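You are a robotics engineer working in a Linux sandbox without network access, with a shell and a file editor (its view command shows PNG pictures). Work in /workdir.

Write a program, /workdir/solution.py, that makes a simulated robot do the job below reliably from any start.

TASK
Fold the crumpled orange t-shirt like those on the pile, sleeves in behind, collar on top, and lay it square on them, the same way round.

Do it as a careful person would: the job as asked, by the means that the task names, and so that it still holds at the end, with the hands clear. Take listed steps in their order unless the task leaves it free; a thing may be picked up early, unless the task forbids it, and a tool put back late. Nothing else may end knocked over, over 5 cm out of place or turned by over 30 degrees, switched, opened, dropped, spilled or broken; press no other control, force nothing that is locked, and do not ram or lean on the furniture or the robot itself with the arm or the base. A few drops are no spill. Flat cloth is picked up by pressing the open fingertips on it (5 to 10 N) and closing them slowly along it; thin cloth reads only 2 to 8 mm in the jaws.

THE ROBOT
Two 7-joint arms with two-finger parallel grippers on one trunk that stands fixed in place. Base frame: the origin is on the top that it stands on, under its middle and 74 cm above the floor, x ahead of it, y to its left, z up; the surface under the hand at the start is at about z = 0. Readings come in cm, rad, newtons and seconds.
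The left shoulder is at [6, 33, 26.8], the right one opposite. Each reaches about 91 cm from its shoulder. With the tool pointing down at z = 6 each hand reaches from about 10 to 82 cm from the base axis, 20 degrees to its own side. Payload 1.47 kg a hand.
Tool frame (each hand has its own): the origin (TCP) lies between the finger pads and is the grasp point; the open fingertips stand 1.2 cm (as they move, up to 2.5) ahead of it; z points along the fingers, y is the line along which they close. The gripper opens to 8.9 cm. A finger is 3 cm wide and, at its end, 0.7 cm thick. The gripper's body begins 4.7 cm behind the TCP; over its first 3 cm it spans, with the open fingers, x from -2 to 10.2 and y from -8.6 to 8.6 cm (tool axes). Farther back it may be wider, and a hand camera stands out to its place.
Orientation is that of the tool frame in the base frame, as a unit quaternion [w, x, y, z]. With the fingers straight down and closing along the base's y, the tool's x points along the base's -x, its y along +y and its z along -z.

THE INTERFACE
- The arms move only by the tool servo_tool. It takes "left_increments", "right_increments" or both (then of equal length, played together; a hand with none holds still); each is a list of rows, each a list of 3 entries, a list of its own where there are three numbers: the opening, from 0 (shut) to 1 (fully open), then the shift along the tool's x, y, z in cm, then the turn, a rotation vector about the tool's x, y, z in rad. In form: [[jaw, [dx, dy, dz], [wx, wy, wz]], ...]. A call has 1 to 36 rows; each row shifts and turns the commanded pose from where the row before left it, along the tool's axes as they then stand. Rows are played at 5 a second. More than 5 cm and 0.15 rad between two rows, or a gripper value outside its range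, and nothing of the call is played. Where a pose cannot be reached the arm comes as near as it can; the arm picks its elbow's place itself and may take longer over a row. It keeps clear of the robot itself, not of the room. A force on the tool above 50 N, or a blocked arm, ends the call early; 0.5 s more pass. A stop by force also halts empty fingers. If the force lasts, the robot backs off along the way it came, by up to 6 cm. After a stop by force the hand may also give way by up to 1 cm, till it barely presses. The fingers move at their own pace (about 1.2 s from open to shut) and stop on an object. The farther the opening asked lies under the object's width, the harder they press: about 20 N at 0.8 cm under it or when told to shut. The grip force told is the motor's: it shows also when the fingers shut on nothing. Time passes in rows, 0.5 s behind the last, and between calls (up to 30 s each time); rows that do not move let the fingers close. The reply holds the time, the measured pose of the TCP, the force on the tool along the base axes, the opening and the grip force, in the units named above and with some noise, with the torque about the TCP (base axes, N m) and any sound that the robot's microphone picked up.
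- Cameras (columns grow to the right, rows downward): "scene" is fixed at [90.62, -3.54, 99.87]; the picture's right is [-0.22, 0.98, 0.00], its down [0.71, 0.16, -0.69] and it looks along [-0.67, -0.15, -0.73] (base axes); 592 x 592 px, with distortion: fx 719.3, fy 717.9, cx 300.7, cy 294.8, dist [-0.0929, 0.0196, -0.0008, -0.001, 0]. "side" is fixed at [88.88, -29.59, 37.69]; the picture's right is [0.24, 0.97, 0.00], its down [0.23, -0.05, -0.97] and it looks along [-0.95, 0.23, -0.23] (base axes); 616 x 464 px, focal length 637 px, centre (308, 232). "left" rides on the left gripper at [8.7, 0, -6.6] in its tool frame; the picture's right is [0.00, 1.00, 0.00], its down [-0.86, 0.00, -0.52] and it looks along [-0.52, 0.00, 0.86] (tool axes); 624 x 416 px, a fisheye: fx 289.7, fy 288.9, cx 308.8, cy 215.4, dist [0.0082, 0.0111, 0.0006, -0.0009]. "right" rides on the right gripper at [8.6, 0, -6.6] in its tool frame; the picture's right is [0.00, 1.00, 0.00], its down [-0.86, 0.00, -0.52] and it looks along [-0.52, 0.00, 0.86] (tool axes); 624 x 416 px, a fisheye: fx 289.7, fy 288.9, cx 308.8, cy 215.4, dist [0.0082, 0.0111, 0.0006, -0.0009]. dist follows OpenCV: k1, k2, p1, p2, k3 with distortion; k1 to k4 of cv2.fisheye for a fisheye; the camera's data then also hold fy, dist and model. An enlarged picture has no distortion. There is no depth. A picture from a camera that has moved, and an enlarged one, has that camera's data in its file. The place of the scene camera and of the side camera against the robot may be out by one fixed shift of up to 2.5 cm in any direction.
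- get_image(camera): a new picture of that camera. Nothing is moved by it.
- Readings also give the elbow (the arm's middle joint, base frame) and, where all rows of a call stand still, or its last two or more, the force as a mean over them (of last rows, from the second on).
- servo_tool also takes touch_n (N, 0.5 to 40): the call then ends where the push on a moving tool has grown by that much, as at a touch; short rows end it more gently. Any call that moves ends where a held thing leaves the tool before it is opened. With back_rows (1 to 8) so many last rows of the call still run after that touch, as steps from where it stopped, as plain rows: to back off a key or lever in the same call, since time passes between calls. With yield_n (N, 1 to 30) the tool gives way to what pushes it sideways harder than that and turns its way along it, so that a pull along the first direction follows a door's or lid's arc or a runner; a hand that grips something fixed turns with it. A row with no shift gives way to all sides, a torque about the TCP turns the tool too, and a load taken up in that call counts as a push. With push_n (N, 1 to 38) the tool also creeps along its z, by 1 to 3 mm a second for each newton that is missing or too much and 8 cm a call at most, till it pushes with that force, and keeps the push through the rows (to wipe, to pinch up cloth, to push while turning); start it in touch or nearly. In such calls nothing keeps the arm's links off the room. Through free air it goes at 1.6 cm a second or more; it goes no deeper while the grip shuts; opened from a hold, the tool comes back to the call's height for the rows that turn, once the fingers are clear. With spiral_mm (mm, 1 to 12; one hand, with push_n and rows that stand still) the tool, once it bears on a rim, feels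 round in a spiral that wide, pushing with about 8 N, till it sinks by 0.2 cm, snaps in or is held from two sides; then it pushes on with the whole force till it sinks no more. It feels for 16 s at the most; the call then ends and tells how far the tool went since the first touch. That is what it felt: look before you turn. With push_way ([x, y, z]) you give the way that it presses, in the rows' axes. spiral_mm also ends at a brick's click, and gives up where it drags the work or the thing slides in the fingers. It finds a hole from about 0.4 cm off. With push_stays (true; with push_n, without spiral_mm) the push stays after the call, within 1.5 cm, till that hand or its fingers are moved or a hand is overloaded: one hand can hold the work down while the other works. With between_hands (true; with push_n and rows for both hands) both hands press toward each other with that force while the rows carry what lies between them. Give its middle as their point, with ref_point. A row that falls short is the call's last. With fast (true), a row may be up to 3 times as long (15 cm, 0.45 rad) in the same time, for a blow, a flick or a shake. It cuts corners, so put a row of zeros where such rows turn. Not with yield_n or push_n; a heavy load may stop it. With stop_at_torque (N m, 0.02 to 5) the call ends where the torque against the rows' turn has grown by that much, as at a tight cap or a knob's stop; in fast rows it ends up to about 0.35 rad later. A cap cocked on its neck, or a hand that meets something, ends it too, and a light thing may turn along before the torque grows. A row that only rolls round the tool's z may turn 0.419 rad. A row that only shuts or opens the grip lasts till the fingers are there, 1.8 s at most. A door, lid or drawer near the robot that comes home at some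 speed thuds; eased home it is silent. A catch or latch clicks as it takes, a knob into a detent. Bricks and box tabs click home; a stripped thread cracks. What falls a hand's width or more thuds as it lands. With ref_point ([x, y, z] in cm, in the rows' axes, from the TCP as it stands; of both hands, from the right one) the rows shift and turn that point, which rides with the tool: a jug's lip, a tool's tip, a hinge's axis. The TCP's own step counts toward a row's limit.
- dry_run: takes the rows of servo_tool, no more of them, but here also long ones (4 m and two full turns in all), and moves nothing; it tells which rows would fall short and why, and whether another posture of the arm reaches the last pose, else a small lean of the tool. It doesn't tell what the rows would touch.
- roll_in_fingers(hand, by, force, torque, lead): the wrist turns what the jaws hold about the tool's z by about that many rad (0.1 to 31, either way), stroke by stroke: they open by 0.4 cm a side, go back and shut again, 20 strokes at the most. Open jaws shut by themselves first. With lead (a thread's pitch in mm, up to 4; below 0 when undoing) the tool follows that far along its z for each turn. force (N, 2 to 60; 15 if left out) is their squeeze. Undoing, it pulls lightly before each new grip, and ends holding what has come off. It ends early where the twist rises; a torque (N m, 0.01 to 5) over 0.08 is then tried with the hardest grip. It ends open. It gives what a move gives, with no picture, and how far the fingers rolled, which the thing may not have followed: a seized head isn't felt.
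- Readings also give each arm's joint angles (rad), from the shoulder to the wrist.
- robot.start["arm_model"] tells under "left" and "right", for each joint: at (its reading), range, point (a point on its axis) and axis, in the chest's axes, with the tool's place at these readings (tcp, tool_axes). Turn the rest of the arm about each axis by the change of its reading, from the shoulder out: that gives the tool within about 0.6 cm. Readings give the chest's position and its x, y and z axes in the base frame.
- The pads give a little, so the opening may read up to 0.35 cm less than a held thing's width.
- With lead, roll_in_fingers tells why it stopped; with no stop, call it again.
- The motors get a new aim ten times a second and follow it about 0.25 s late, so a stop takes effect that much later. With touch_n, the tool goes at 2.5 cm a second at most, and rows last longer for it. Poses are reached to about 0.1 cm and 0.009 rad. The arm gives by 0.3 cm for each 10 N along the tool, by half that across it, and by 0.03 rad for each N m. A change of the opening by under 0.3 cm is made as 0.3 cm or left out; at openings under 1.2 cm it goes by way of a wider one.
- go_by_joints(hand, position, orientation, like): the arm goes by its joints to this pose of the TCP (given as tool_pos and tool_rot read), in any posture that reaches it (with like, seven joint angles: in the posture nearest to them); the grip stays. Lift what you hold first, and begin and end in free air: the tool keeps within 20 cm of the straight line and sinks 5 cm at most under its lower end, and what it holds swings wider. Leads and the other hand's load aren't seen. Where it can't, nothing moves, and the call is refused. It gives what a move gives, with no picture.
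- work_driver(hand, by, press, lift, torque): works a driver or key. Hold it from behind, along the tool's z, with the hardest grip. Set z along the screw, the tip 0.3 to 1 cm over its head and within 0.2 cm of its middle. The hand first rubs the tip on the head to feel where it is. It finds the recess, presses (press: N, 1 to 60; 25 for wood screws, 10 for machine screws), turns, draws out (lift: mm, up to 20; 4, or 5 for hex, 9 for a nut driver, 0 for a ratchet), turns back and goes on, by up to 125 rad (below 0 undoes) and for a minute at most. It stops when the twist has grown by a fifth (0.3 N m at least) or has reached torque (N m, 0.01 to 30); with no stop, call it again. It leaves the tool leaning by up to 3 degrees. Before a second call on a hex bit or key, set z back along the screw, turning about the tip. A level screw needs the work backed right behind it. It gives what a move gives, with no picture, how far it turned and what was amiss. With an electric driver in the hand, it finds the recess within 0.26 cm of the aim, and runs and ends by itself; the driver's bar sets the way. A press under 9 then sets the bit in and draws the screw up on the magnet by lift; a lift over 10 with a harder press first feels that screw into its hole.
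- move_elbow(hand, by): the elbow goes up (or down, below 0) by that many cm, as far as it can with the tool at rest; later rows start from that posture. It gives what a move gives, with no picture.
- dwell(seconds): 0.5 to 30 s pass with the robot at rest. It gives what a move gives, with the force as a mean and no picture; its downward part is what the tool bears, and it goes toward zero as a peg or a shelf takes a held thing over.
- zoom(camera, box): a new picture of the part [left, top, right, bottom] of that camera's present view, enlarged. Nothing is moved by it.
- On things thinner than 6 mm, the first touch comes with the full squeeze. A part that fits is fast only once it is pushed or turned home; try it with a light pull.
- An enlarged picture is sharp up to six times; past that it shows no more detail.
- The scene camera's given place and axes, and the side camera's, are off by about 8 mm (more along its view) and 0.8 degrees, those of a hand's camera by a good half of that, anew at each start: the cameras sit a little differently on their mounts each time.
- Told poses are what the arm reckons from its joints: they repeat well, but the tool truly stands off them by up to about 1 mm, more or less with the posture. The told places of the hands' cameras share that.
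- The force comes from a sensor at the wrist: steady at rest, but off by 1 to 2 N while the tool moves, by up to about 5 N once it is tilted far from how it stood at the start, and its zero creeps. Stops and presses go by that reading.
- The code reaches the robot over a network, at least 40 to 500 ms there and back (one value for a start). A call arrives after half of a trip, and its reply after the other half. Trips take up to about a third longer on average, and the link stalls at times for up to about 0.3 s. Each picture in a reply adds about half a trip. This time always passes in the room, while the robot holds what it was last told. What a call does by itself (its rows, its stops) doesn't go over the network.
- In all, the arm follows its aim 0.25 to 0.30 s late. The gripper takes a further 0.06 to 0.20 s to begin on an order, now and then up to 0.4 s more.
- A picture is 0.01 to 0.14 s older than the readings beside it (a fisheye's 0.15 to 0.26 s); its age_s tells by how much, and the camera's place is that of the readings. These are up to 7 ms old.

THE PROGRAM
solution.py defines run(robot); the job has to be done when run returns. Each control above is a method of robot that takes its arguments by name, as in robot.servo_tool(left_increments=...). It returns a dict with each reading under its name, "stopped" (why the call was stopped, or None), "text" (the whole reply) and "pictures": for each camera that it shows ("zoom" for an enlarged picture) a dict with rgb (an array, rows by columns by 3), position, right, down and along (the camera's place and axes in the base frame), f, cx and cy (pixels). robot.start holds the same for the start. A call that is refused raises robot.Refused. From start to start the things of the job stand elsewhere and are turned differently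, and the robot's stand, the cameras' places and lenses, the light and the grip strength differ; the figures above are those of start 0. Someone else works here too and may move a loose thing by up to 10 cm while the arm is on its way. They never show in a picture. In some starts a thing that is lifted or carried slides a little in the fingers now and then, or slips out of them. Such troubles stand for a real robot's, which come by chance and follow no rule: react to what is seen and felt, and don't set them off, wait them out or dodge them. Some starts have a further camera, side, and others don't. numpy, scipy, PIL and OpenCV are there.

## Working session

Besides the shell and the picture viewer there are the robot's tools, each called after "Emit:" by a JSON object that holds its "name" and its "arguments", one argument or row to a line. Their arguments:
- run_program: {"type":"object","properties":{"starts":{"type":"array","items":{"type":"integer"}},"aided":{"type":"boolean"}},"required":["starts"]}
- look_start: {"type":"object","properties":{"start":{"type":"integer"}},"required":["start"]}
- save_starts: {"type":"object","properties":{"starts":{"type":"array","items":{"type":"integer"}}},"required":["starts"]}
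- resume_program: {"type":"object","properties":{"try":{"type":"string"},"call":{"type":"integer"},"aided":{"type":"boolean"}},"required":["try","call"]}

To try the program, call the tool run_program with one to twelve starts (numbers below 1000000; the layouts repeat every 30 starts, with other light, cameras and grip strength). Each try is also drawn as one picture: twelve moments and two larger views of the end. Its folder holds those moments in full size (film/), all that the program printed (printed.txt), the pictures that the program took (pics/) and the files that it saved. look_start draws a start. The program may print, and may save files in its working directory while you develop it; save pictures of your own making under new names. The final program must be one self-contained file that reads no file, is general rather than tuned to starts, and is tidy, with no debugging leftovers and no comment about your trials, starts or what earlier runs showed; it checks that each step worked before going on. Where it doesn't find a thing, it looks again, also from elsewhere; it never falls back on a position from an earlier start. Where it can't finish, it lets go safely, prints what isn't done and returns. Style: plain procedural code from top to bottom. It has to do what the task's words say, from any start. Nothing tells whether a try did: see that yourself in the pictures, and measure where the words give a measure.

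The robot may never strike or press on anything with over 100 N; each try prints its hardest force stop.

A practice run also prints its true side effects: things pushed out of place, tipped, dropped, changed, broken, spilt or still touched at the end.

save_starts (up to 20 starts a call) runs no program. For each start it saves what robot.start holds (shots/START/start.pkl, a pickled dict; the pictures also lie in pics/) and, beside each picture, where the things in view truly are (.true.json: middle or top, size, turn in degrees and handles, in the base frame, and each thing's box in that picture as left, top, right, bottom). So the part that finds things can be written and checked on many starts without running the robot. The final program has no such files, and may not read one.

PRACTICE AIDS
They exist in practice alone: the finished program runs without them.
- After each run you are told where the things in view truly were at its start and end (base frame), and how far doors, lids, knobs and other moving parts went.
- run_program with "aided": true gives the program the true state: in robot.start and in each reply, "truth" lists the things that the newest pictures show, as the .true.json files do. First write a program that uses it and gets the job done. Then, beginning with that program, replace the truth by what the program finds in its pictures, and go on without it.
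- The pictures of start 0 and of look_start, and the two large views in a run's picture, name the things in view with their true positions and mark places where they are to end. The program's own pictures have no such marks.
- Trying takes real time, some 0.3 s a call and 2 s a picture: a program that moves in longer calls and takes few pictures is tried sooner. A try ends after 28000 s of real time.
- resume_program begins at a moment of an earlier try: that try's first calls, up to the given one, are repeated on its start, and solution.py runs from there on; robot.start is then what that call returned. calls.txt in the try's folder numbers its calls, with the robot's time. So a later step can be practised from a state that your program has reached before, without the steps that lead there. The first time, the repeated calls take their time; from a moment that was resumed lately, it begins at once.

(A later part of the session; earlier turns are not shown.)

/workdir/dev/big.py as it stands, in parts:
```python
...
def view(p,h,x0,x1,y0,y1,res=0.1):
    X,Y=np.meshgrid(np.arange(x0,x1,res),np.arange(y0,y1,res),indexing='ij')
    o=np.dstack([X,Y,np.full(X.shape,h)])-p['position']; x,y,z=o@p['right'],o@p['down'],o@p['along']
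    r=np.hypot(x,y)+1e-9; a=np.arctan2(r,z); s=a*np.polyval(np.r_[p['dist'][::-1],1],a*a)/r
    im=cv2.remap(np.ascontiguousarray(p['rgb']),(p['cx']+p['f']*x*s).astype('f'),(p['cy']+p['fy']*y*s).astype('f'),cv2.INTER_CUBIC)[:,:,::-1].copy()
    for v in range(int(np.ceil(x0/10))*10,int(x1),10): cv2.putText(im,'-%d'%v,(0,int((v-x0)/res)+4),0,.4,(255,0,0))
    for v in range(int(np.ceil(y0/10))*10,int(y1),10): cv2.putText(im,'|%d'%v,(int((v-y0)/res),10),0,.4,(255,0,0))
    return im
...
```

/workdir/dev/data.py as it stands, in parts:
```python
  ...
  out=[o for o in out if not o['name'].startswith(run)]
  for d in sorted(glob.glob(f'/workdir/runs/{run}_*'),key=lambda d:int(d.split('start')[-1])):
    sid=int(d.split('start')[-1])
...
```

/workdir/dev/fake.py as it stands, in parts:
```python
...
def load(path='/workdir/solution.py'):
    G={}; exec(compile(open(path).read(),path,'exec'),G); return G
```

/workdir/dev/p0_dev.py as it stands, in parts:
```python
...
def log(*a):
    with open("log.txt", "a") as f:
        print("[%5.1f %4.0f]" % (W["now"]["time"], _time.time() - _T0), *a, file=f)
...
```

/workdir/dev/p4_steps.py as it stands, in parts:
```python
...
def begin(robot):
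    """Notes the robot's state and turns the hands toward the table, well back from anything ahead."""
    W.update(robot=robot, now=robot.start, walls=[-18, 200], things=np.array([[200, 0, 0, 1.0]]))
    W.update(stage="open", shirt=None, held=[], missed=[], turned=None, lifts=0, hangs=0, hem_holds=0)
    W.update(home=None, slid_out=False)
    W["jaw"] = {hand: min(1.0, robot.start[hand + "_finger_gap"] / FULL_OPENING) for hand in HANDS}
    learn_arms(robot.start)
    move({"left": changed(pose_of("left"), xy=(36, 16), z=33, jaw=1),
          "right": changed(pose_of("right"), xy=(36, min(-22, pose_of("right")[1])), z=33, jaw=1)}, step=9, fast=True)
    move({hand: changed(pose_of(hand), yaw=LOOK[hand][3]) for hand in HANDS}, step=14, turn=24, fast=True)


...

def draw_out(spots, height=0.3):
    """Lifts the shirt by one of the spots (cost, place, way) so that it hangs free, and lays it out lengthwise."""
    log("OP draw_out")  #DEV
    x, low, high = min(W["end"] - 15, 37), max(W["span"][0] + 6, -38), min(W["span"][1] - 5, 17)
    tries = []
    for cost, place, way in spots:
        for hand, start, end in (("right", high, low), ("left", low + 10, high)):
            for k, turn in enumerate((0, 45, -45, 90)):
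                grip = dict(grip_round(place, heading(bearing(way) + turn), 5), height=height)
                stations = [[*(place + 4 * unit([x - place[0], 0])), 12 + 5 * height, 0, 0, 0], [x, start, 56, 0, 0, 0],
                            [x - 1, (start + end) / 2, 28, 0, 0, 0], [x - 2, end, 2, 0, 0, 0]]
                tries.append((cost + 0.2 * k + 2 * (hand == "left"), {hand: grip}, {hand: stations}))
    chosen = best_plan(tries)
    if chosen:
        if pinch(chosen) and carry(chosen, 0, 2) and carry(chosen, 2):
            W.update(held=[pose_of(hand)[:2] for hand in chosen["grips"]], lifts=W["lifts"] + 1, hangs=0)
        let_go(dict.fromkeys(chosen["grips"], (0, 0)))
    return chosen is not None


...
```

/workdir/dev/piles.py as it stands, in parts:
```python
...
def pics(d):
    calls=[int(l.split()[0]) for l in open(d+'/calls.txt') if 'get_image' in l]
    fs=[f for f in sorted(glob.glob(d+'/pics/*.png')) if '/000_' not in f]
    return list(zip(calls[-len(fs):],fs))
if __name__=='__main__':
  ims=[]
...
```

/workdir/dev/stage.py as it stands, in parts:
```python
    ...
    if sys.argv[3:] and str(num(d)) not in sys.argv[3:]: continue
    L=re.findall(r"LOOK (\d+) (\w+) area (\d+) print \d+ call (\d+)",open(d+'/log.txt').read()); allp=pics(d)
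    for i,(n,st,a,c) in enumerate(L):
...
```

View /workdir/dev/a.png

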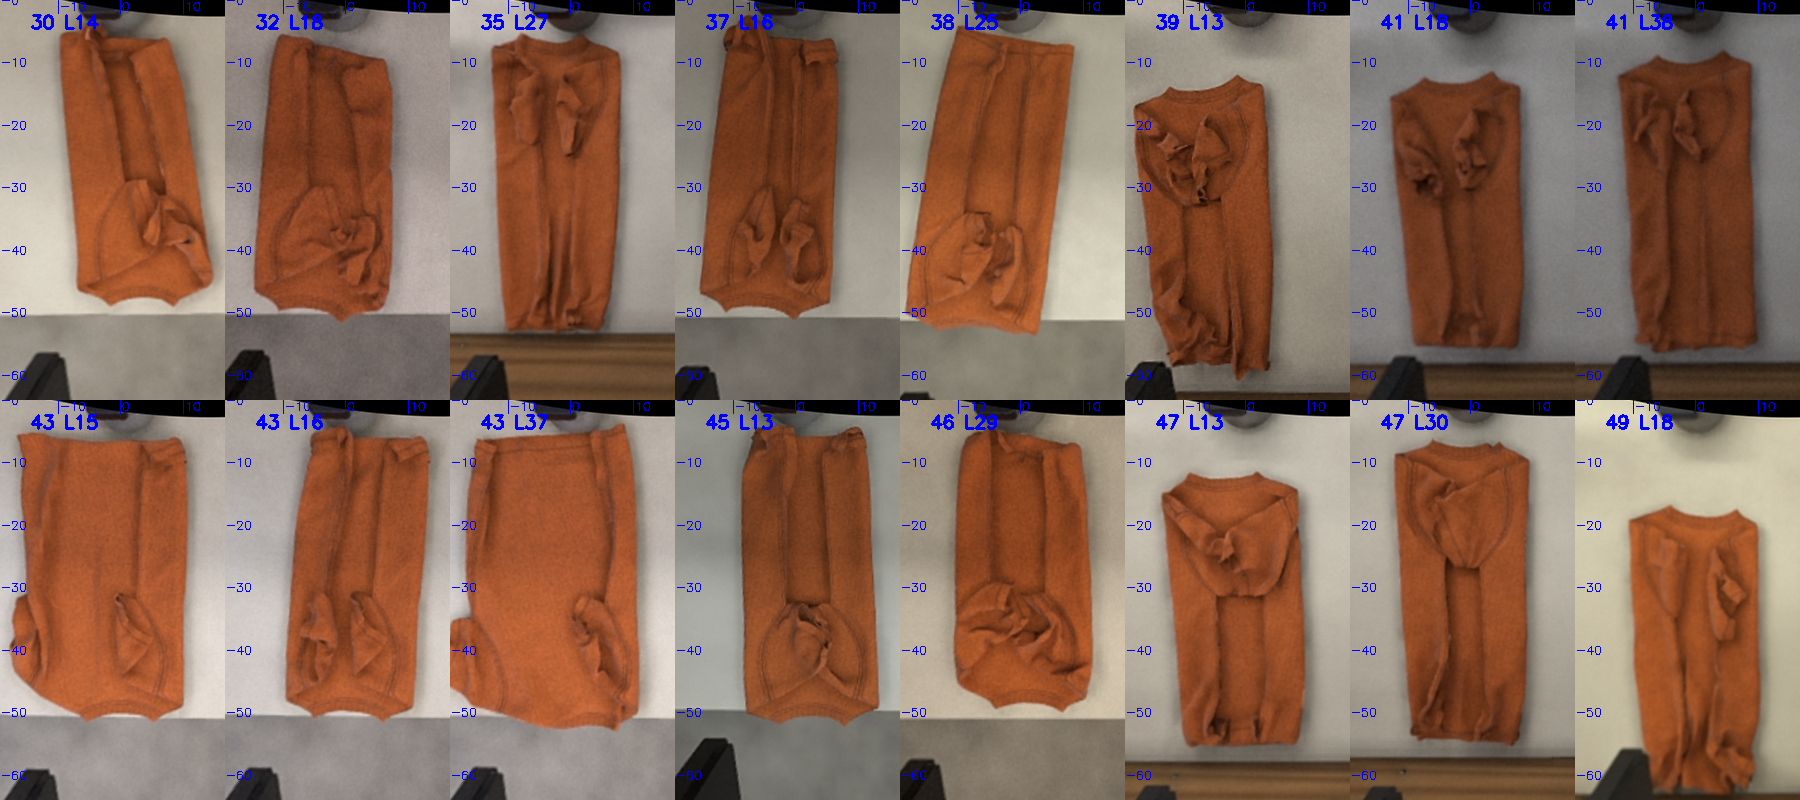

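```bash
cd /workdir; cat > dev/front.py <<'E'
"""front.py RUN scale [starts]: the looks of the unfolding, with the step taken from each."""
import sys,glob,cv2,numpy as np,re
run=sys.argv[1]; sc=float(sys.argv[2]); only=[int(a) for a in sys.argv[3:]]; ims=[]
num=lambda d:int(d.split('start')[-1].split('_')[0]); n=int(2000/(260*sc))
for d in sorted(glob.glob(f'/workdir/runs/{run}_*'),key=num):
    if only and num(d) not in only: continue
    for part in open(d+'/log.txt').read().split('LOOK ')[1:]:
        k=int(part.split()[0]); ops=re.findall(r'\] OP (\w+)',part)
        if not ops and part.split()[1]!='open': continue
        im=cv2.imread(glob.glob(d+'/v%02d_*.png'%k)[0])[:,15:275]
        for m in re.findall(r'l \[([-\d.]+), ([-\d.]+), [^\]]*\] g([\d.]+)[^\n]*? r \[([-\d.]+), ([-\d.]+), [^\]]*\] g([\d.]+)',part):
            m=list(map(float,m))
            if m[2]<1.5 and m[5]<1.5 and ops and ops[0]!='draw_out':
                for (x,y),c in ((m[:2],(255,0,0)),(m[3:5],(0,160,0))): cv2.circle(im,(int((y+80)*4)-180,int((x+25)*4)-100),5,c,-1)
                break
        w=re.findall(r'stretched ([\d.]+)',part); h=re.findall(r'hems \[\(np.float64\(([\d.]+)',part)
        im=cv2.resize(im,None,fx=sc,fy=sc,interpolation=cv2.INTER_AREA)
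        cv2.putText(im,'%d/%d %s w%s h%s'%(num(d),k,'+'.join(o[:4] for o in ops),w[0][:2] if w else '',h[0] if h else ''),(2,11),0,0.42,(255,0,0),1); ims.append(im)
while len(ims)%n: ims.append(ims[0]*0)
cv2.imwrite('/workdir/dev/a.png',np.vstack([np.hstack(ims[i:i+n]) for i in range(0,len(ims),n)]))
E
python3 dev/front.py 043 0.68 30 32 35 37
```

```text
(no output)
```

View /workdir/dev/a.png

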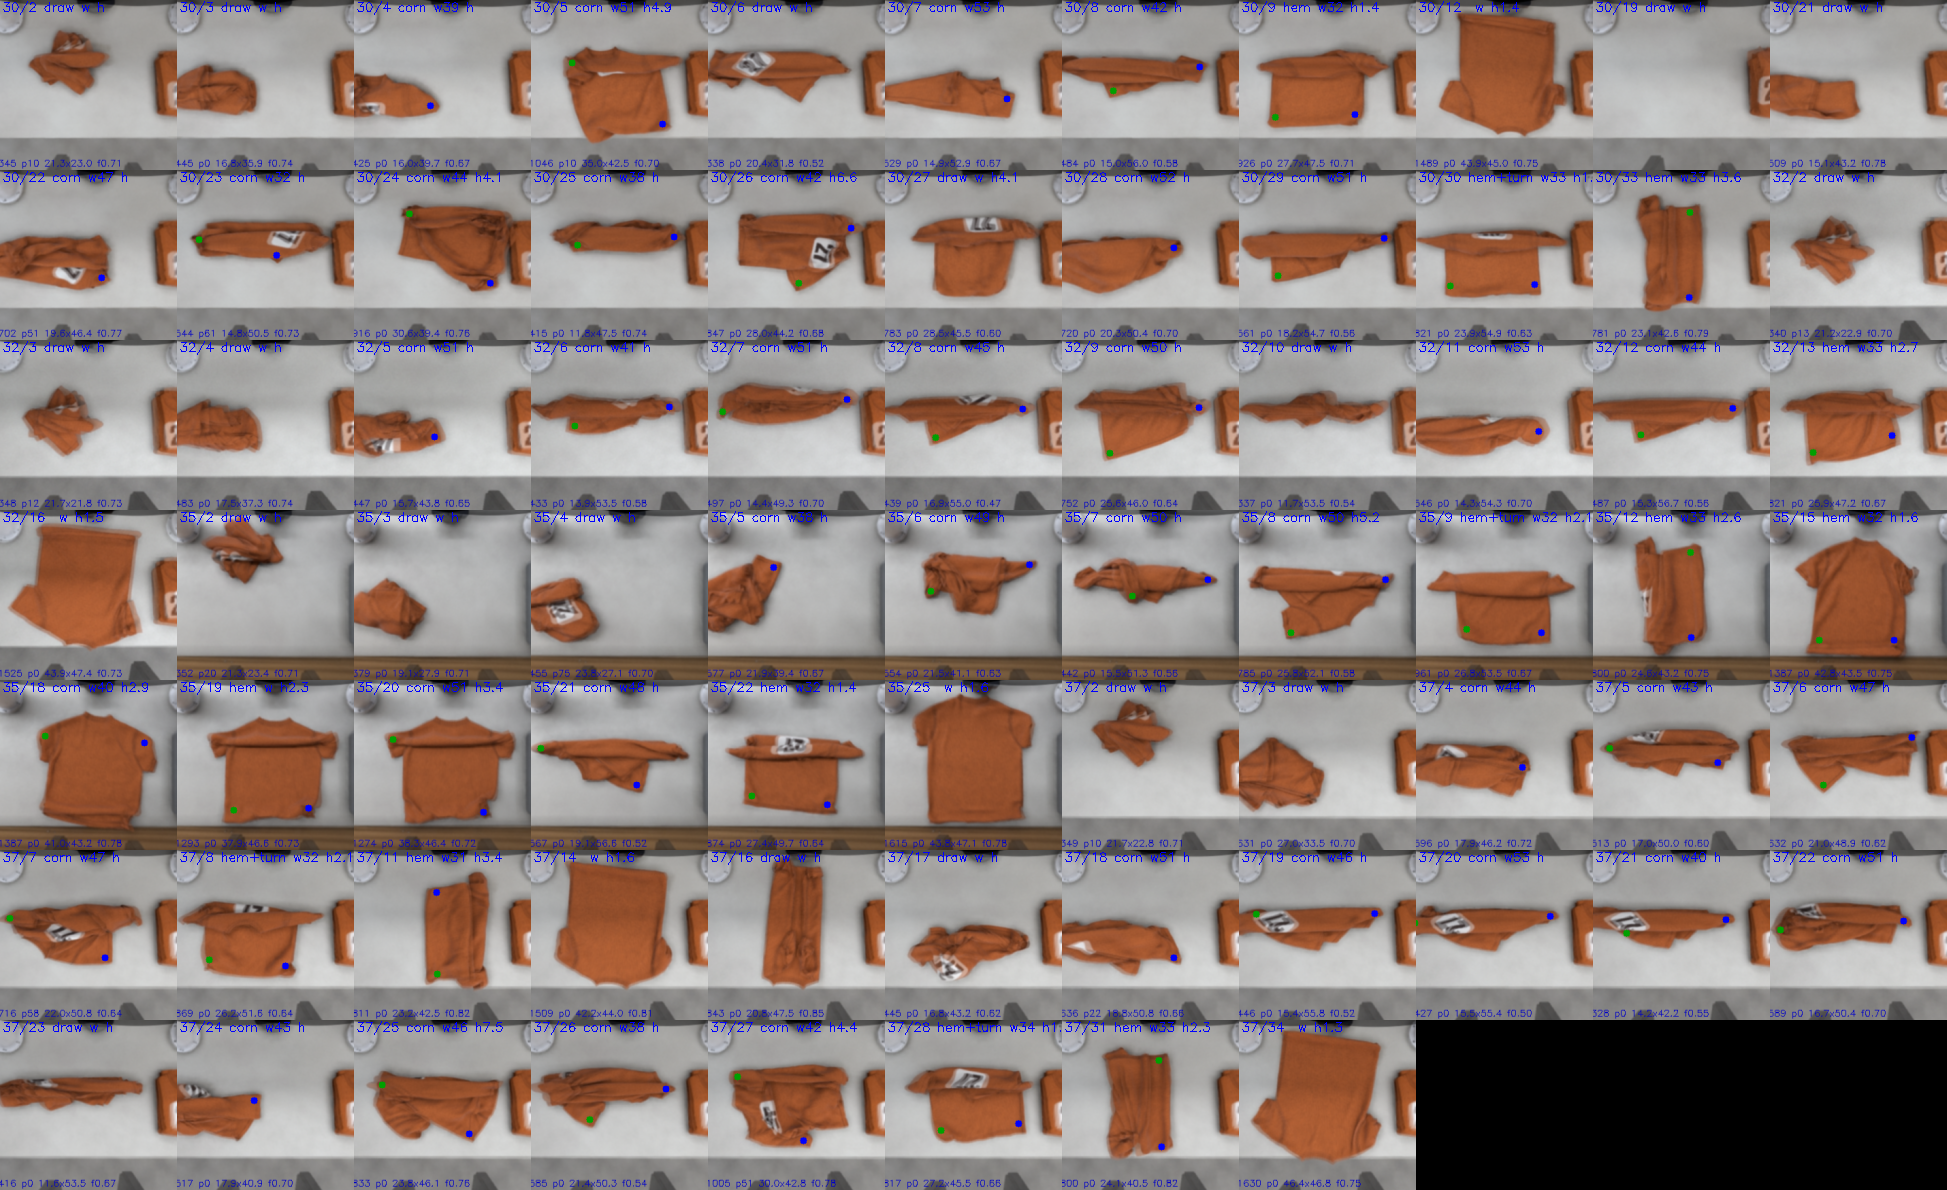

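```bash
cd /workdir; awk '/LOOK 16 /,/OP draw/' runs/043_start37/log.txt | cut -c14-175 | head -8; cat > dev/ends.py <<'E'
"""ends.py RUN [starts]: every look at the pile with the shirt on it, with the measure."""
import sys,glob,cv2,numpy as np,re,os
sys.path.insert(0,'/workdir/dev'); from big import view; from cam import load; from piles import pics,num
import pickle
def cases(run,only=()):
  for d in sorted(glob.glob('/workdir/runs/'+run+'*'),key=num):
    if only and str(num(d)) not in only: continue
    T=open(d+'/log.txt').read(); allp=pics(d); looks=re.findall(r"LOOK (\d+) (\w+) area (\d+) print \d+ call (\d+)",T)
    for i,(n,st,a,c) in enumerate(looks):
        if st=='on_pile' and a=='0':
            Wd=pickle.load(open(d+'/state%02d.pkl'%int(n),'rb')); nxt=int(looks[i+1][3])-2 if looks[i+1:] else 9999
            fs=[f for k,f in allp if int(c)<k<=nxt]
            yield num(d),n,Wd,[[load(f) for f in fs[k:k+2]] for k in range(0,len(fs),2)]
if __name__=='__main__':
  ims=[]; S=0.12
  for s,n,Wd,prs in cases(sys.argv[1],sys.argv[2:]):
    for pr,c in [(prs[0],Wd['pile']['middle'])]+([(prs[-1],Wd['home']['middle'])] if Wd['slid_out'] else []):
        for p in pr:
            im=view(p,5,c[0]-17,c[0]+17,c[1]-18,c[1]+16,S)[:280,:280]; cv2.putText(im,'%d L%s'%(s,n),(30,28),0,.6,(255,0,0),2); ims.append(im)
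  while len(ims)%4: ims.append(ims[0]*0)
  cv2.imwrite('/workdir/dev/a.png',np.vstack([np.hstack(ims[i:i+4]) for i in range(0,len(ims),4)]))
E
python3 dev/ends.py 043 35 41 47
```

```text
LOOK 16 both_sides area 843 print 0 call 134 {'middle': [26.55, -2.9], 'along': [-1.0, 0.09], 'width': 20.82, 'length': 47.48, 'fill': 0.85} None
  hems [] corners [([7.0, 6.0], 0.3), ([3.0, -7.0], 0.32), ([48.0, 5.0], 0.34), ([46.0, -15.0], 0.36), ([6.0, -11.0], 0.39), ([49.0, -10.0], 0.41)]
OP draw_out
```

View /workdir/dev/a.png

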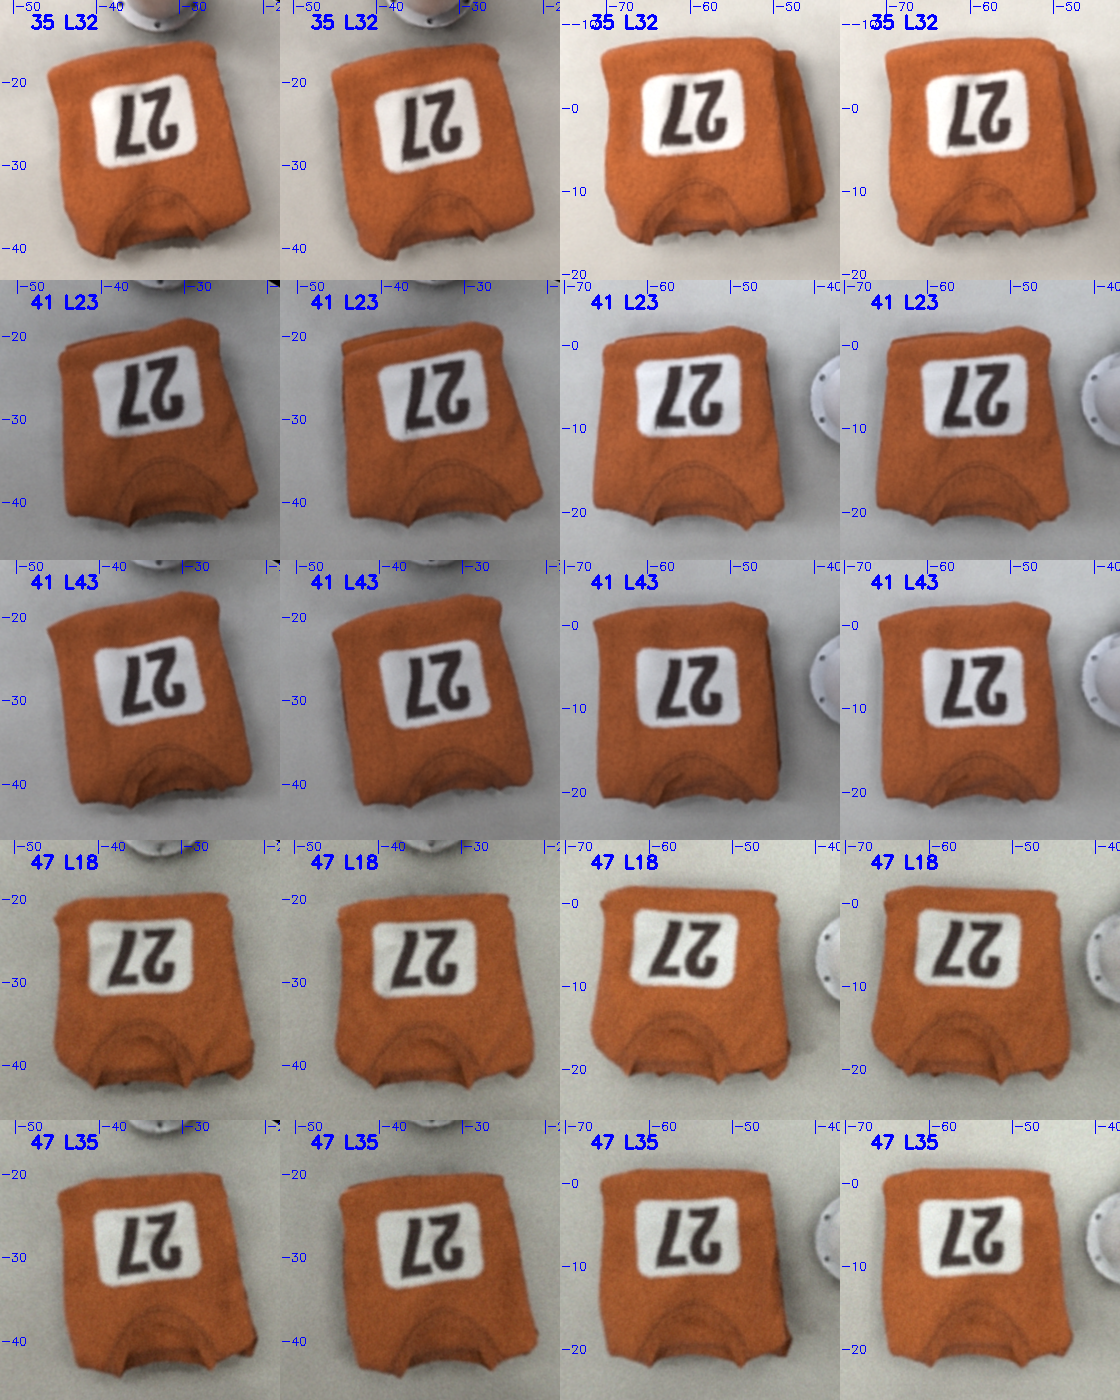

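```bash
cd /workdir; awk '/LOOK 32 /,0' runs/043_start35/log.txt | sed -E 's/ q\[[^]]*\]//g' | cut -c1-190 | head -60; awk '/LOOK 28 /,/  place/' runs/043_start35/log.txt | grep -E "pile \{|slide" | cut -c1-200
```

```text
[721.3 5930] LOOK 32 on_pile area 0 print 0 call 279 {} None
[721.3 5930]   pile look 5.0 it0 bend 0.0  [ 35. -31.  37. 330.  14.  -8.   1.]
[724.1 5933]     l [36.0, 15.0, 43.5, 0.0, 15.9, -0.3] g8.89 F[-0.1, 0.2, -0.9] r [35.4, -31.0, 37.0, 329.9, 13.8, -8.1] g8.85 F[-0.3, -0.1, -0.4]
[726.7 5938]     l [36.0, 15.0, 43.5, -0.1, 16.0, -0.2] g8.89 F[-0.1, 0.3, -1.1] r [29.2, -41.5, 37.0, 329.7, 13.6, -8.4] g8.85 F[0.0, -0.7, -0.7]
[728.0 5941] pile {'middle': [27.74, -33.79], 'along': [0.98, 0.21], 'width': 21.1, 'length': 23.54, 'fill': 0.9, 'top': 7.38, 'mark': [25.09, -33.9]}
[728.0 5941]   square? growth 0.2 0.1 fill 0.90 out 0.8
[728.0 5941]   neat? edges [0.6 0.6] mark [ 1.8 -1. ] rise 3.4 turn 2
[728.0 5941]   plan slide 2.3 it8 bend 16.8  [ 27. -19.   0. 271.  -1.  25.   1.]
[731.5 5945]     l [36.0, 15.0, 43.5, 0.0, 15.9, -0.3] g8.89 F[-0.1, 0.6, -0.8] r [26.9, -18.8, 14.1, 271.1, 17.9, 39.2] g8.03 F[-0.5, 0.4, 1.9]
[733.6 5948]     r [26.7, -18.7, 6.3, 271.3, -0.2, 24.7] g8.03 F[-1.1, 0.3, 1.8]
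[737.4 5952]     r [26.9, -18.6, -0.1, 271.2, -0.5, 24.7] g7.60 F[-1.7, -0.4, 8.4]
[737.4 5952]     !! stopped in row 16 (right hand): the force on the tool changed by as much as was asked; the commanded pose now lies on the row's line, as far along as 
[743.0 6005]     r [27.3, -44.6, 0.4, 271.4, -1.0, 24.8] g8.39 F[-0.6, 3.4, 7.4]
[744.1 6016]     r [27.2, -42.8, 5.9, 271.3, 0.8, 24.6] g7.96 F[-0.6, -0.2, 1.5]
[744.1 6016]     !! stopped in row 3 (right hand): the held thing left the tool; the commanded pose is now the measured one
[745.3 6018]     r [27.3, -42.6, 13.4, 271.4, 2.7, 24.0] g7.96 F[-0.8, -0.1, 1.9]
[745.3 6018]   pile look 4.9 it0 bend 0.0  [ 34. -63.  37. 270.  -0. -16.   1.]
[747.2 6020]     l [36.0, 14.9, 43.5, -0.1, 15.9, -0.4] g8.89 F[-0.4, 0.4, -0.9] r [33.7, -62.8, 37.1, 269.8, 0.1, -15.6] g8.78 F[-0.4, -0.7, -0.5]
[749.8 6026]     l [36.0, 14.9, 43.5, 0.0, 16.0, -0.3] g8.89 F[0.2, 0.7, -1.1] r [21.7, -62.8, 36.9, 269.8, -0.4, -16.2] g8.78 F[0.5, -0.3, -0.5]
[751.0 6030] pile {'middle': [26.0, -55.53], 'along': [1.0, -0.04], 'width': 24.39, 'length': 23.55, 'fill': 0.87, 'top': 7.03, 'mark': [23.29, -56.53]}
[751.0 6030]   plan slide 2.9 it1 bend 0.2  [ 42. -57.   0.   1.  10.   0.   1.]
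[756.5 6038]     l [36.0, 14.9, 43.5, 0.0, 16.0, -0.3] g8.89 F[0.1, 0.5, -1.4] r [41.8, -56.6, 14.5, 1.3, 9.8, 0.5] g8.15 F[-0.5, 0.2, 0.1]
[757.6 6039]     r [41.8, -56.7, 6.3, 1.4, 10.6, 0.0] g8.15 F[-0.5, -0.3, 0.4]
[761.5 6045]     r [42.0, -56.7, -0.3, 1.3, 10.0, 0.2] g7.14 F[-0.2, -0.4, 5.0]
[761.5 6045]     !! stopped in row 16 (right hand): the force on the tool changed by as much as was asked; the commanded pose now lies on the row's line, as far along as 
[766.9 6095]     r [17.3, -57.1, -0.2, 1.2, 10.4, 0.2] g7.96 F[0.5, -0.6, 1.0]
[768.5 6100]     r [19.3, -57.1, 12.8, 1.3, 10.4, 0.3] g7.96 F[-0.4, -0.1, 0.1]
[768.5 6100]   pile look 5.0 it0 bend 0.0  [ 10. -50.  37.   0.  16.   0.   1.]
[770.8 6103]     l [36.0, 15.0, 43.5, 0.0, 16.0, -0.3] g8.89 F[0.3, 0.4, -1.0] r [10.1, -50.1, 37.0, 0.1, 15.6, -0.1] g8.66 F[-0.6, -0.3, -0.3]
[773.5 6107]     l [36.0, 14.9, 43.5, 0.0, 16.0, -0.3] g8.89 F[0.3, 0.5, -1.0] r [9.9, -62.1, 37.0, 0.1, 16.0, -0.2] g8.66 F[-0.2, -0.1, 0.0]
[774.8 6110] pile {'middle': [3.41, -57.69], 'along': [1.0, 0.09], 'width': 24.06, 'length': 23.58, 'fill': 0.88, 'top': 7.06, 'mark': [0.74, -59.06]}
[774.8 6110]   square? growth 0.2 3.1 fill 0.88 out 1.1
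[774.8 6110]   back 3.1 it0 bend 0.0 
[780.2 6115]     l [35.9, 14.9, 43.5, -0.1, 16.4, -0.2] g8.89 F[0.3, 0.3, -1.0] r [36.2, -15.1, 43.6, 360.0, 16.1, -0.2] g8.66 F[-0.5, -0.3, 0.1]
[621.1 5465] pile {'middle': [4.02, -57.37], 'along': [1.0, 0.02], 'width': 21.17, 'length': 23.52, 'fill': 0.91, 'top': 3.36, 'mark': [-0.01, -56.72]}
[621.1 5465]   plan slide 3.4 it0 bend 0.0  [-12. -59.   0. 181. -12.  -0.   1.]
[643.6 5498] pile {'middle': [28.42, -56.86], 'along': [1.0, 0.02], 'width': 20.77, 'length': 23.22, 'fill': 0.92, 'top': 3.95, 'mark': [24.48, -56.38]}
[643.6 5498]   plan slide 4.6 it0 bend 0.0  [ 29. -72.   0.  91.   0. -12.   1.]
[666.2 5536] pile {'middle': [27.14, -33.33], 'along': [0.99, 0.16], 'width': 21.01, 'length': 23.35, 'fill': 0.9, 'top': 3.97, 'mark': [23.16, -33.19]}
```

```bash
cd /workdir; python3 dev/front.py 043 0.68 38 39 41 43 46 49
```

```text
(no output)
```

View /workdir/dev/a.png

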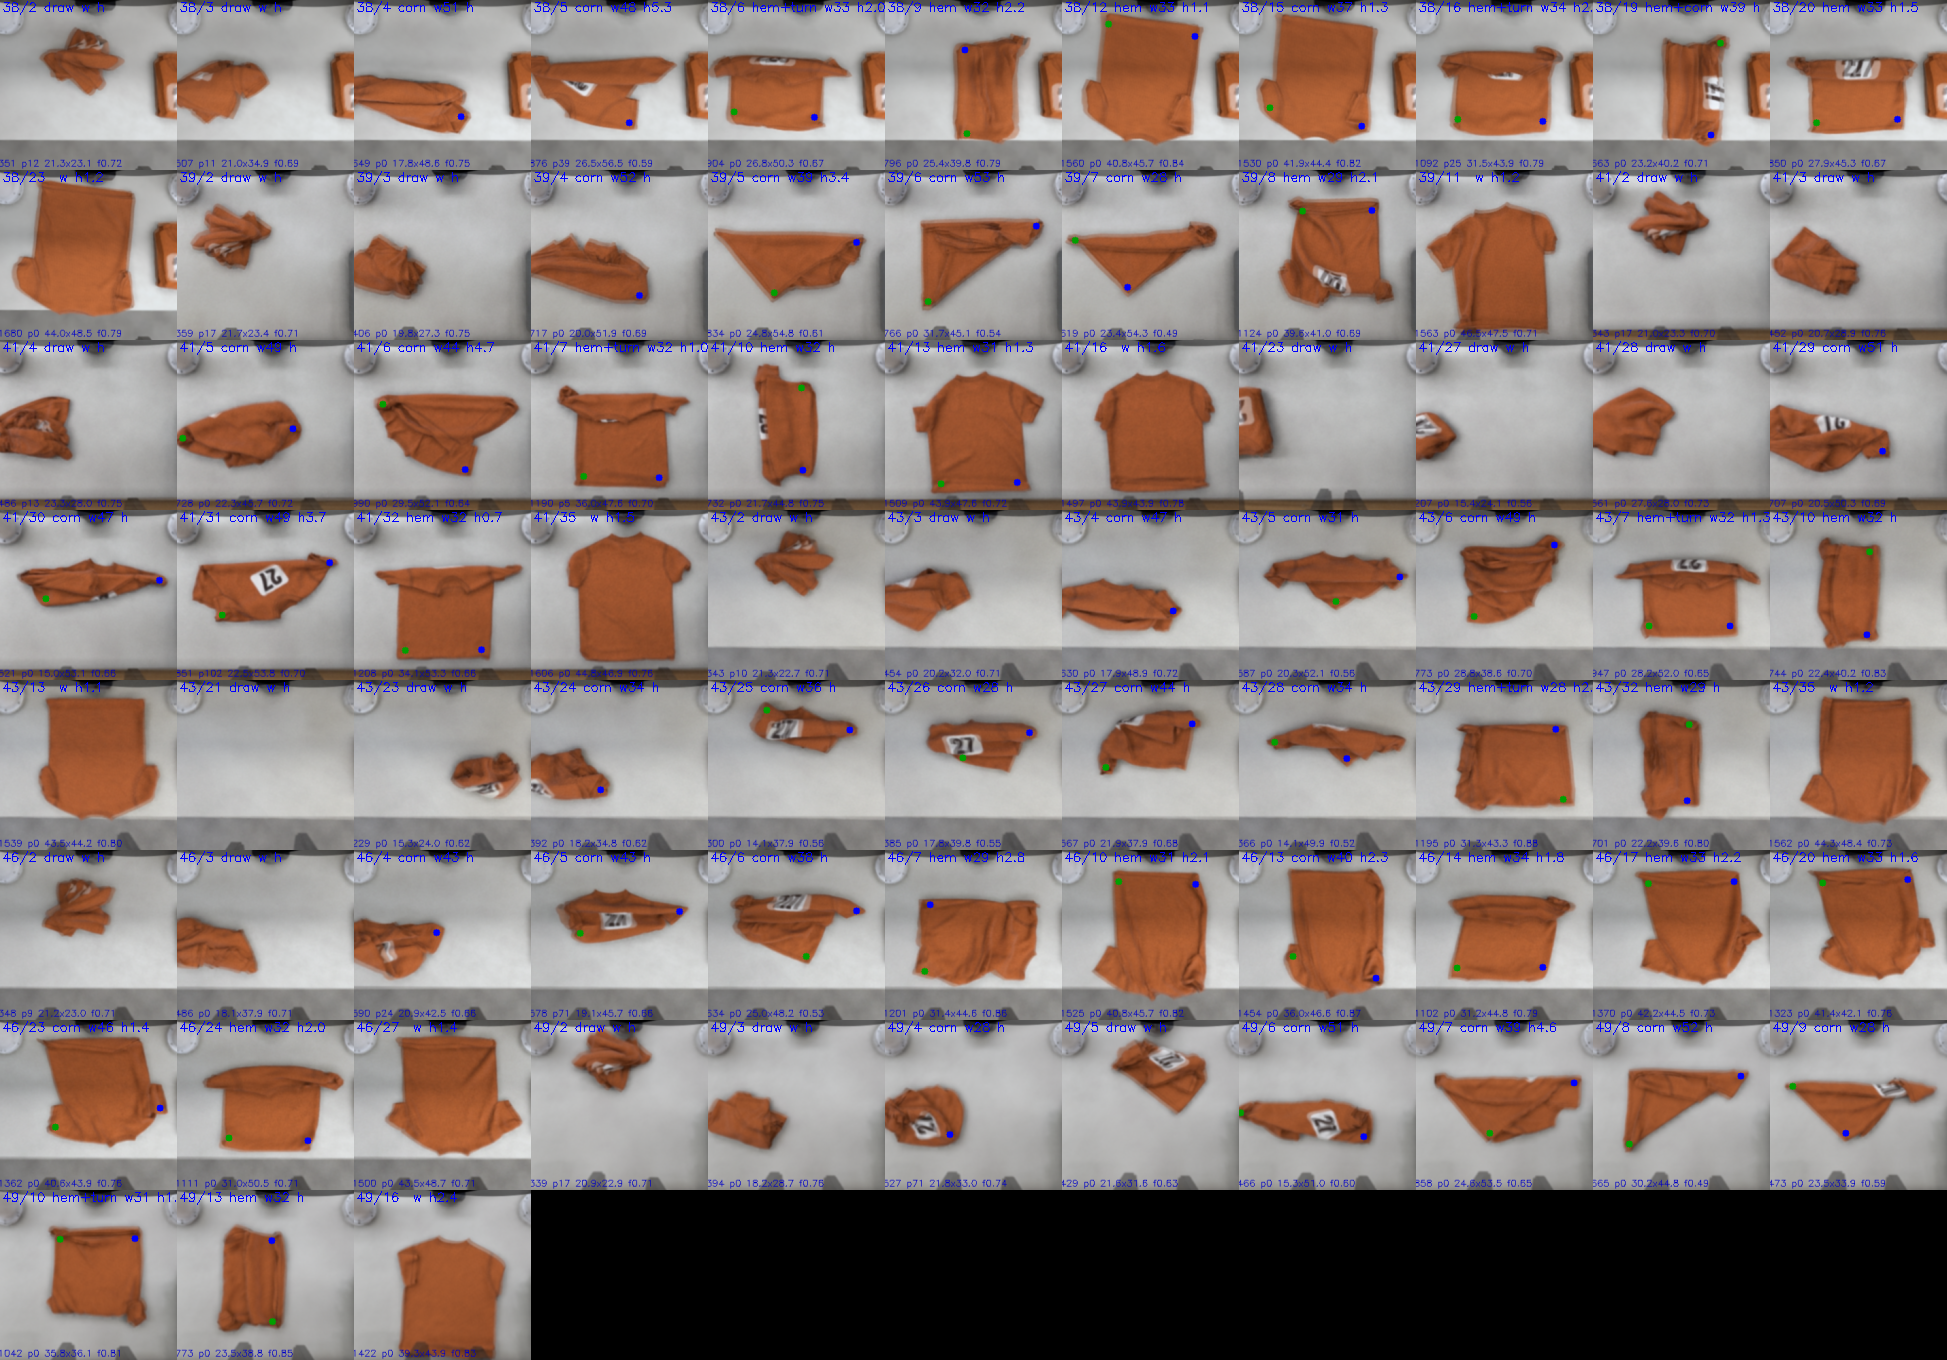

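```bash
cd /workdir; for s in 35 38 41 46 43 49 37; do python3 - $s <<'E'
import sys,re,numpy as np
for part in open('runs/043_start%s/log.txt'%sys.argv[1]).read().split('LOOK ')[1:]:
    m=re.search(r'flat\? area (\d+) length ([\d.]+) neck ([\d.]+) \[[^\]]*\] sleeves (\[[^\]]*\]) shoulders (\[[^\]]*\]) body (.*)',part)
    if m and int(m.group(1))>1300:
        b=np.array(eval(m.group(6))); print(sys.argv[1],part.split()[0],*m.groups()[:5],'body med %.1f min %.1f max %.1f'%(np.median(b.sum(0)),b.min(),b.max()),re.findall(r'\] OP (\w+)',part))
E
done; cat > /tmp/a.py <<'E'
import sys,glob,cv2,numpy as np,re
sys.path.insert(0,'/workdir/dev'); from big import view; from cam import load; from piles import pics
ims=[]
for s,n in ((35,15),(38,12),(38,15),(38,23),(41,13),(46,10),(46,17),(43,13)):
    d='/workdir/runs/043_start%d'%s; c=int(re.search(r"LOOK %d \w+ area \d+ print \d+ call (\d+)"%n,open(d+'/log.txt').read()).group(1))
    im=view(load([f for k,f in pics(d) if k<=c][-2]),0.7,0,60,-30,26,0.14); cv2.putText(im,'%d/%d'%(s,n),(30,28),0,.6,(255,0,0),2); ims.append(im)
cv2.imwrite('/workdir/dev/a.png',np.vstack([np.hstack(ims[:4]),np.hstack(ims[4:])]))
E
python3 /tmp/a.py
```

```text
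35 15 1387 41.9 0.45 [24.4 18.9] [18.  13.4] body med 33.6 min 16.3 max 17.1 ['hem']
35 18 1387 39.0 0.34 [21.  22.5] [20.  18.2] body med 35.2 min 16.9 max 21.8 ['corners']
35 25 1615 45.8 0.24 [21.6 21.9] [20.6 18.2] body med 34.7 min 17.1 max 17.5 []
38 12 1560 44.6 0.13 [17.9 22.5] [17.8 18. ] body med 35.2 min 17.3 max 17.9 ['hem']
38 15 1530 43.5 0.12 [17.9 23.1] [17.9 18.2] body med 35.2 min 17.3 max 18.0 ['corners']
38 23 1680 46.7 0.38 [20.5 23.5] [20.6 20.4] body med 34.4 min 17.0 max 17.4 []
41 13 1509 42.8 0.39 [22.  25.4] [13.6 19.7] body med 34.4 min 17.1 max 17.4 ['hem']
41 16 1497 42.2 0.16 [21.7 21.9] [17.5 18.7] body med 34.9 min 17.2 max 17.7 []
41 35 1606 45.6 0.11 [21.3 23.2] [18.7 19.7] body med 34.4 min 16.9 max 17.5 []
41 36 1573 46.5 0.10 [19.7 23.2] [16.5 19.5] body med 33.8 min 16.6 max 17.1 []
46 10 1525 45.3 0.49 [17.1 25.9] [14.2 20.8] body med 33.5 min 15.8 max 17.1 ['hem']
46 13 1454 45.9 0.30 [17.1 21.3] [14.  18.4] body med 33.2 min 16.0 max 17.3 ['corners']
46 17 1370 41.2 0.53 [21.9 23.1] [13.2 16.9] body med 34.0 min 16.2 max 17.4 ['hem']
46 20 1323 39.8 0.52 [19.7 22.3] [13.6 17.5] body med 34.0 min 16.3 max 17.2 ['hem']
46 23 1362 39.8 0.45 [21.3 22.8] [16.4 18.5] body med 34.5 min 16.0 max 17.5 ['corners']
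46 27 1500 42.1 0.31 [24.9 23.6] [18.5 15. ] body med 34.2 min 17.0 max 17.2 []
43 13 1539 43.6 0.14 [22.3 20.9] [19.7 18.4] body med 34.9 min 17.1 max 17.5 []
43 35 1562 45.8 0.37 [22.2 24.5] [17.8 20.6] body med 33.4 min 16.4 max 17.3 []
49 16 1422 42.2 0.11 [19.5 19.4] [19.7 17.5] body med 33.9 min 16.8 max 17.1 []
37 14 1509 43.4 0.22 [20.6 21.5] [18.4 17.4] body med 35.1 min 17.0 max 17.9 []
37 34 1630 45.2 0.15 [21.8 24.8] [18.7 19.1] body med 35.2 min 17.1 max 17.8 []
```

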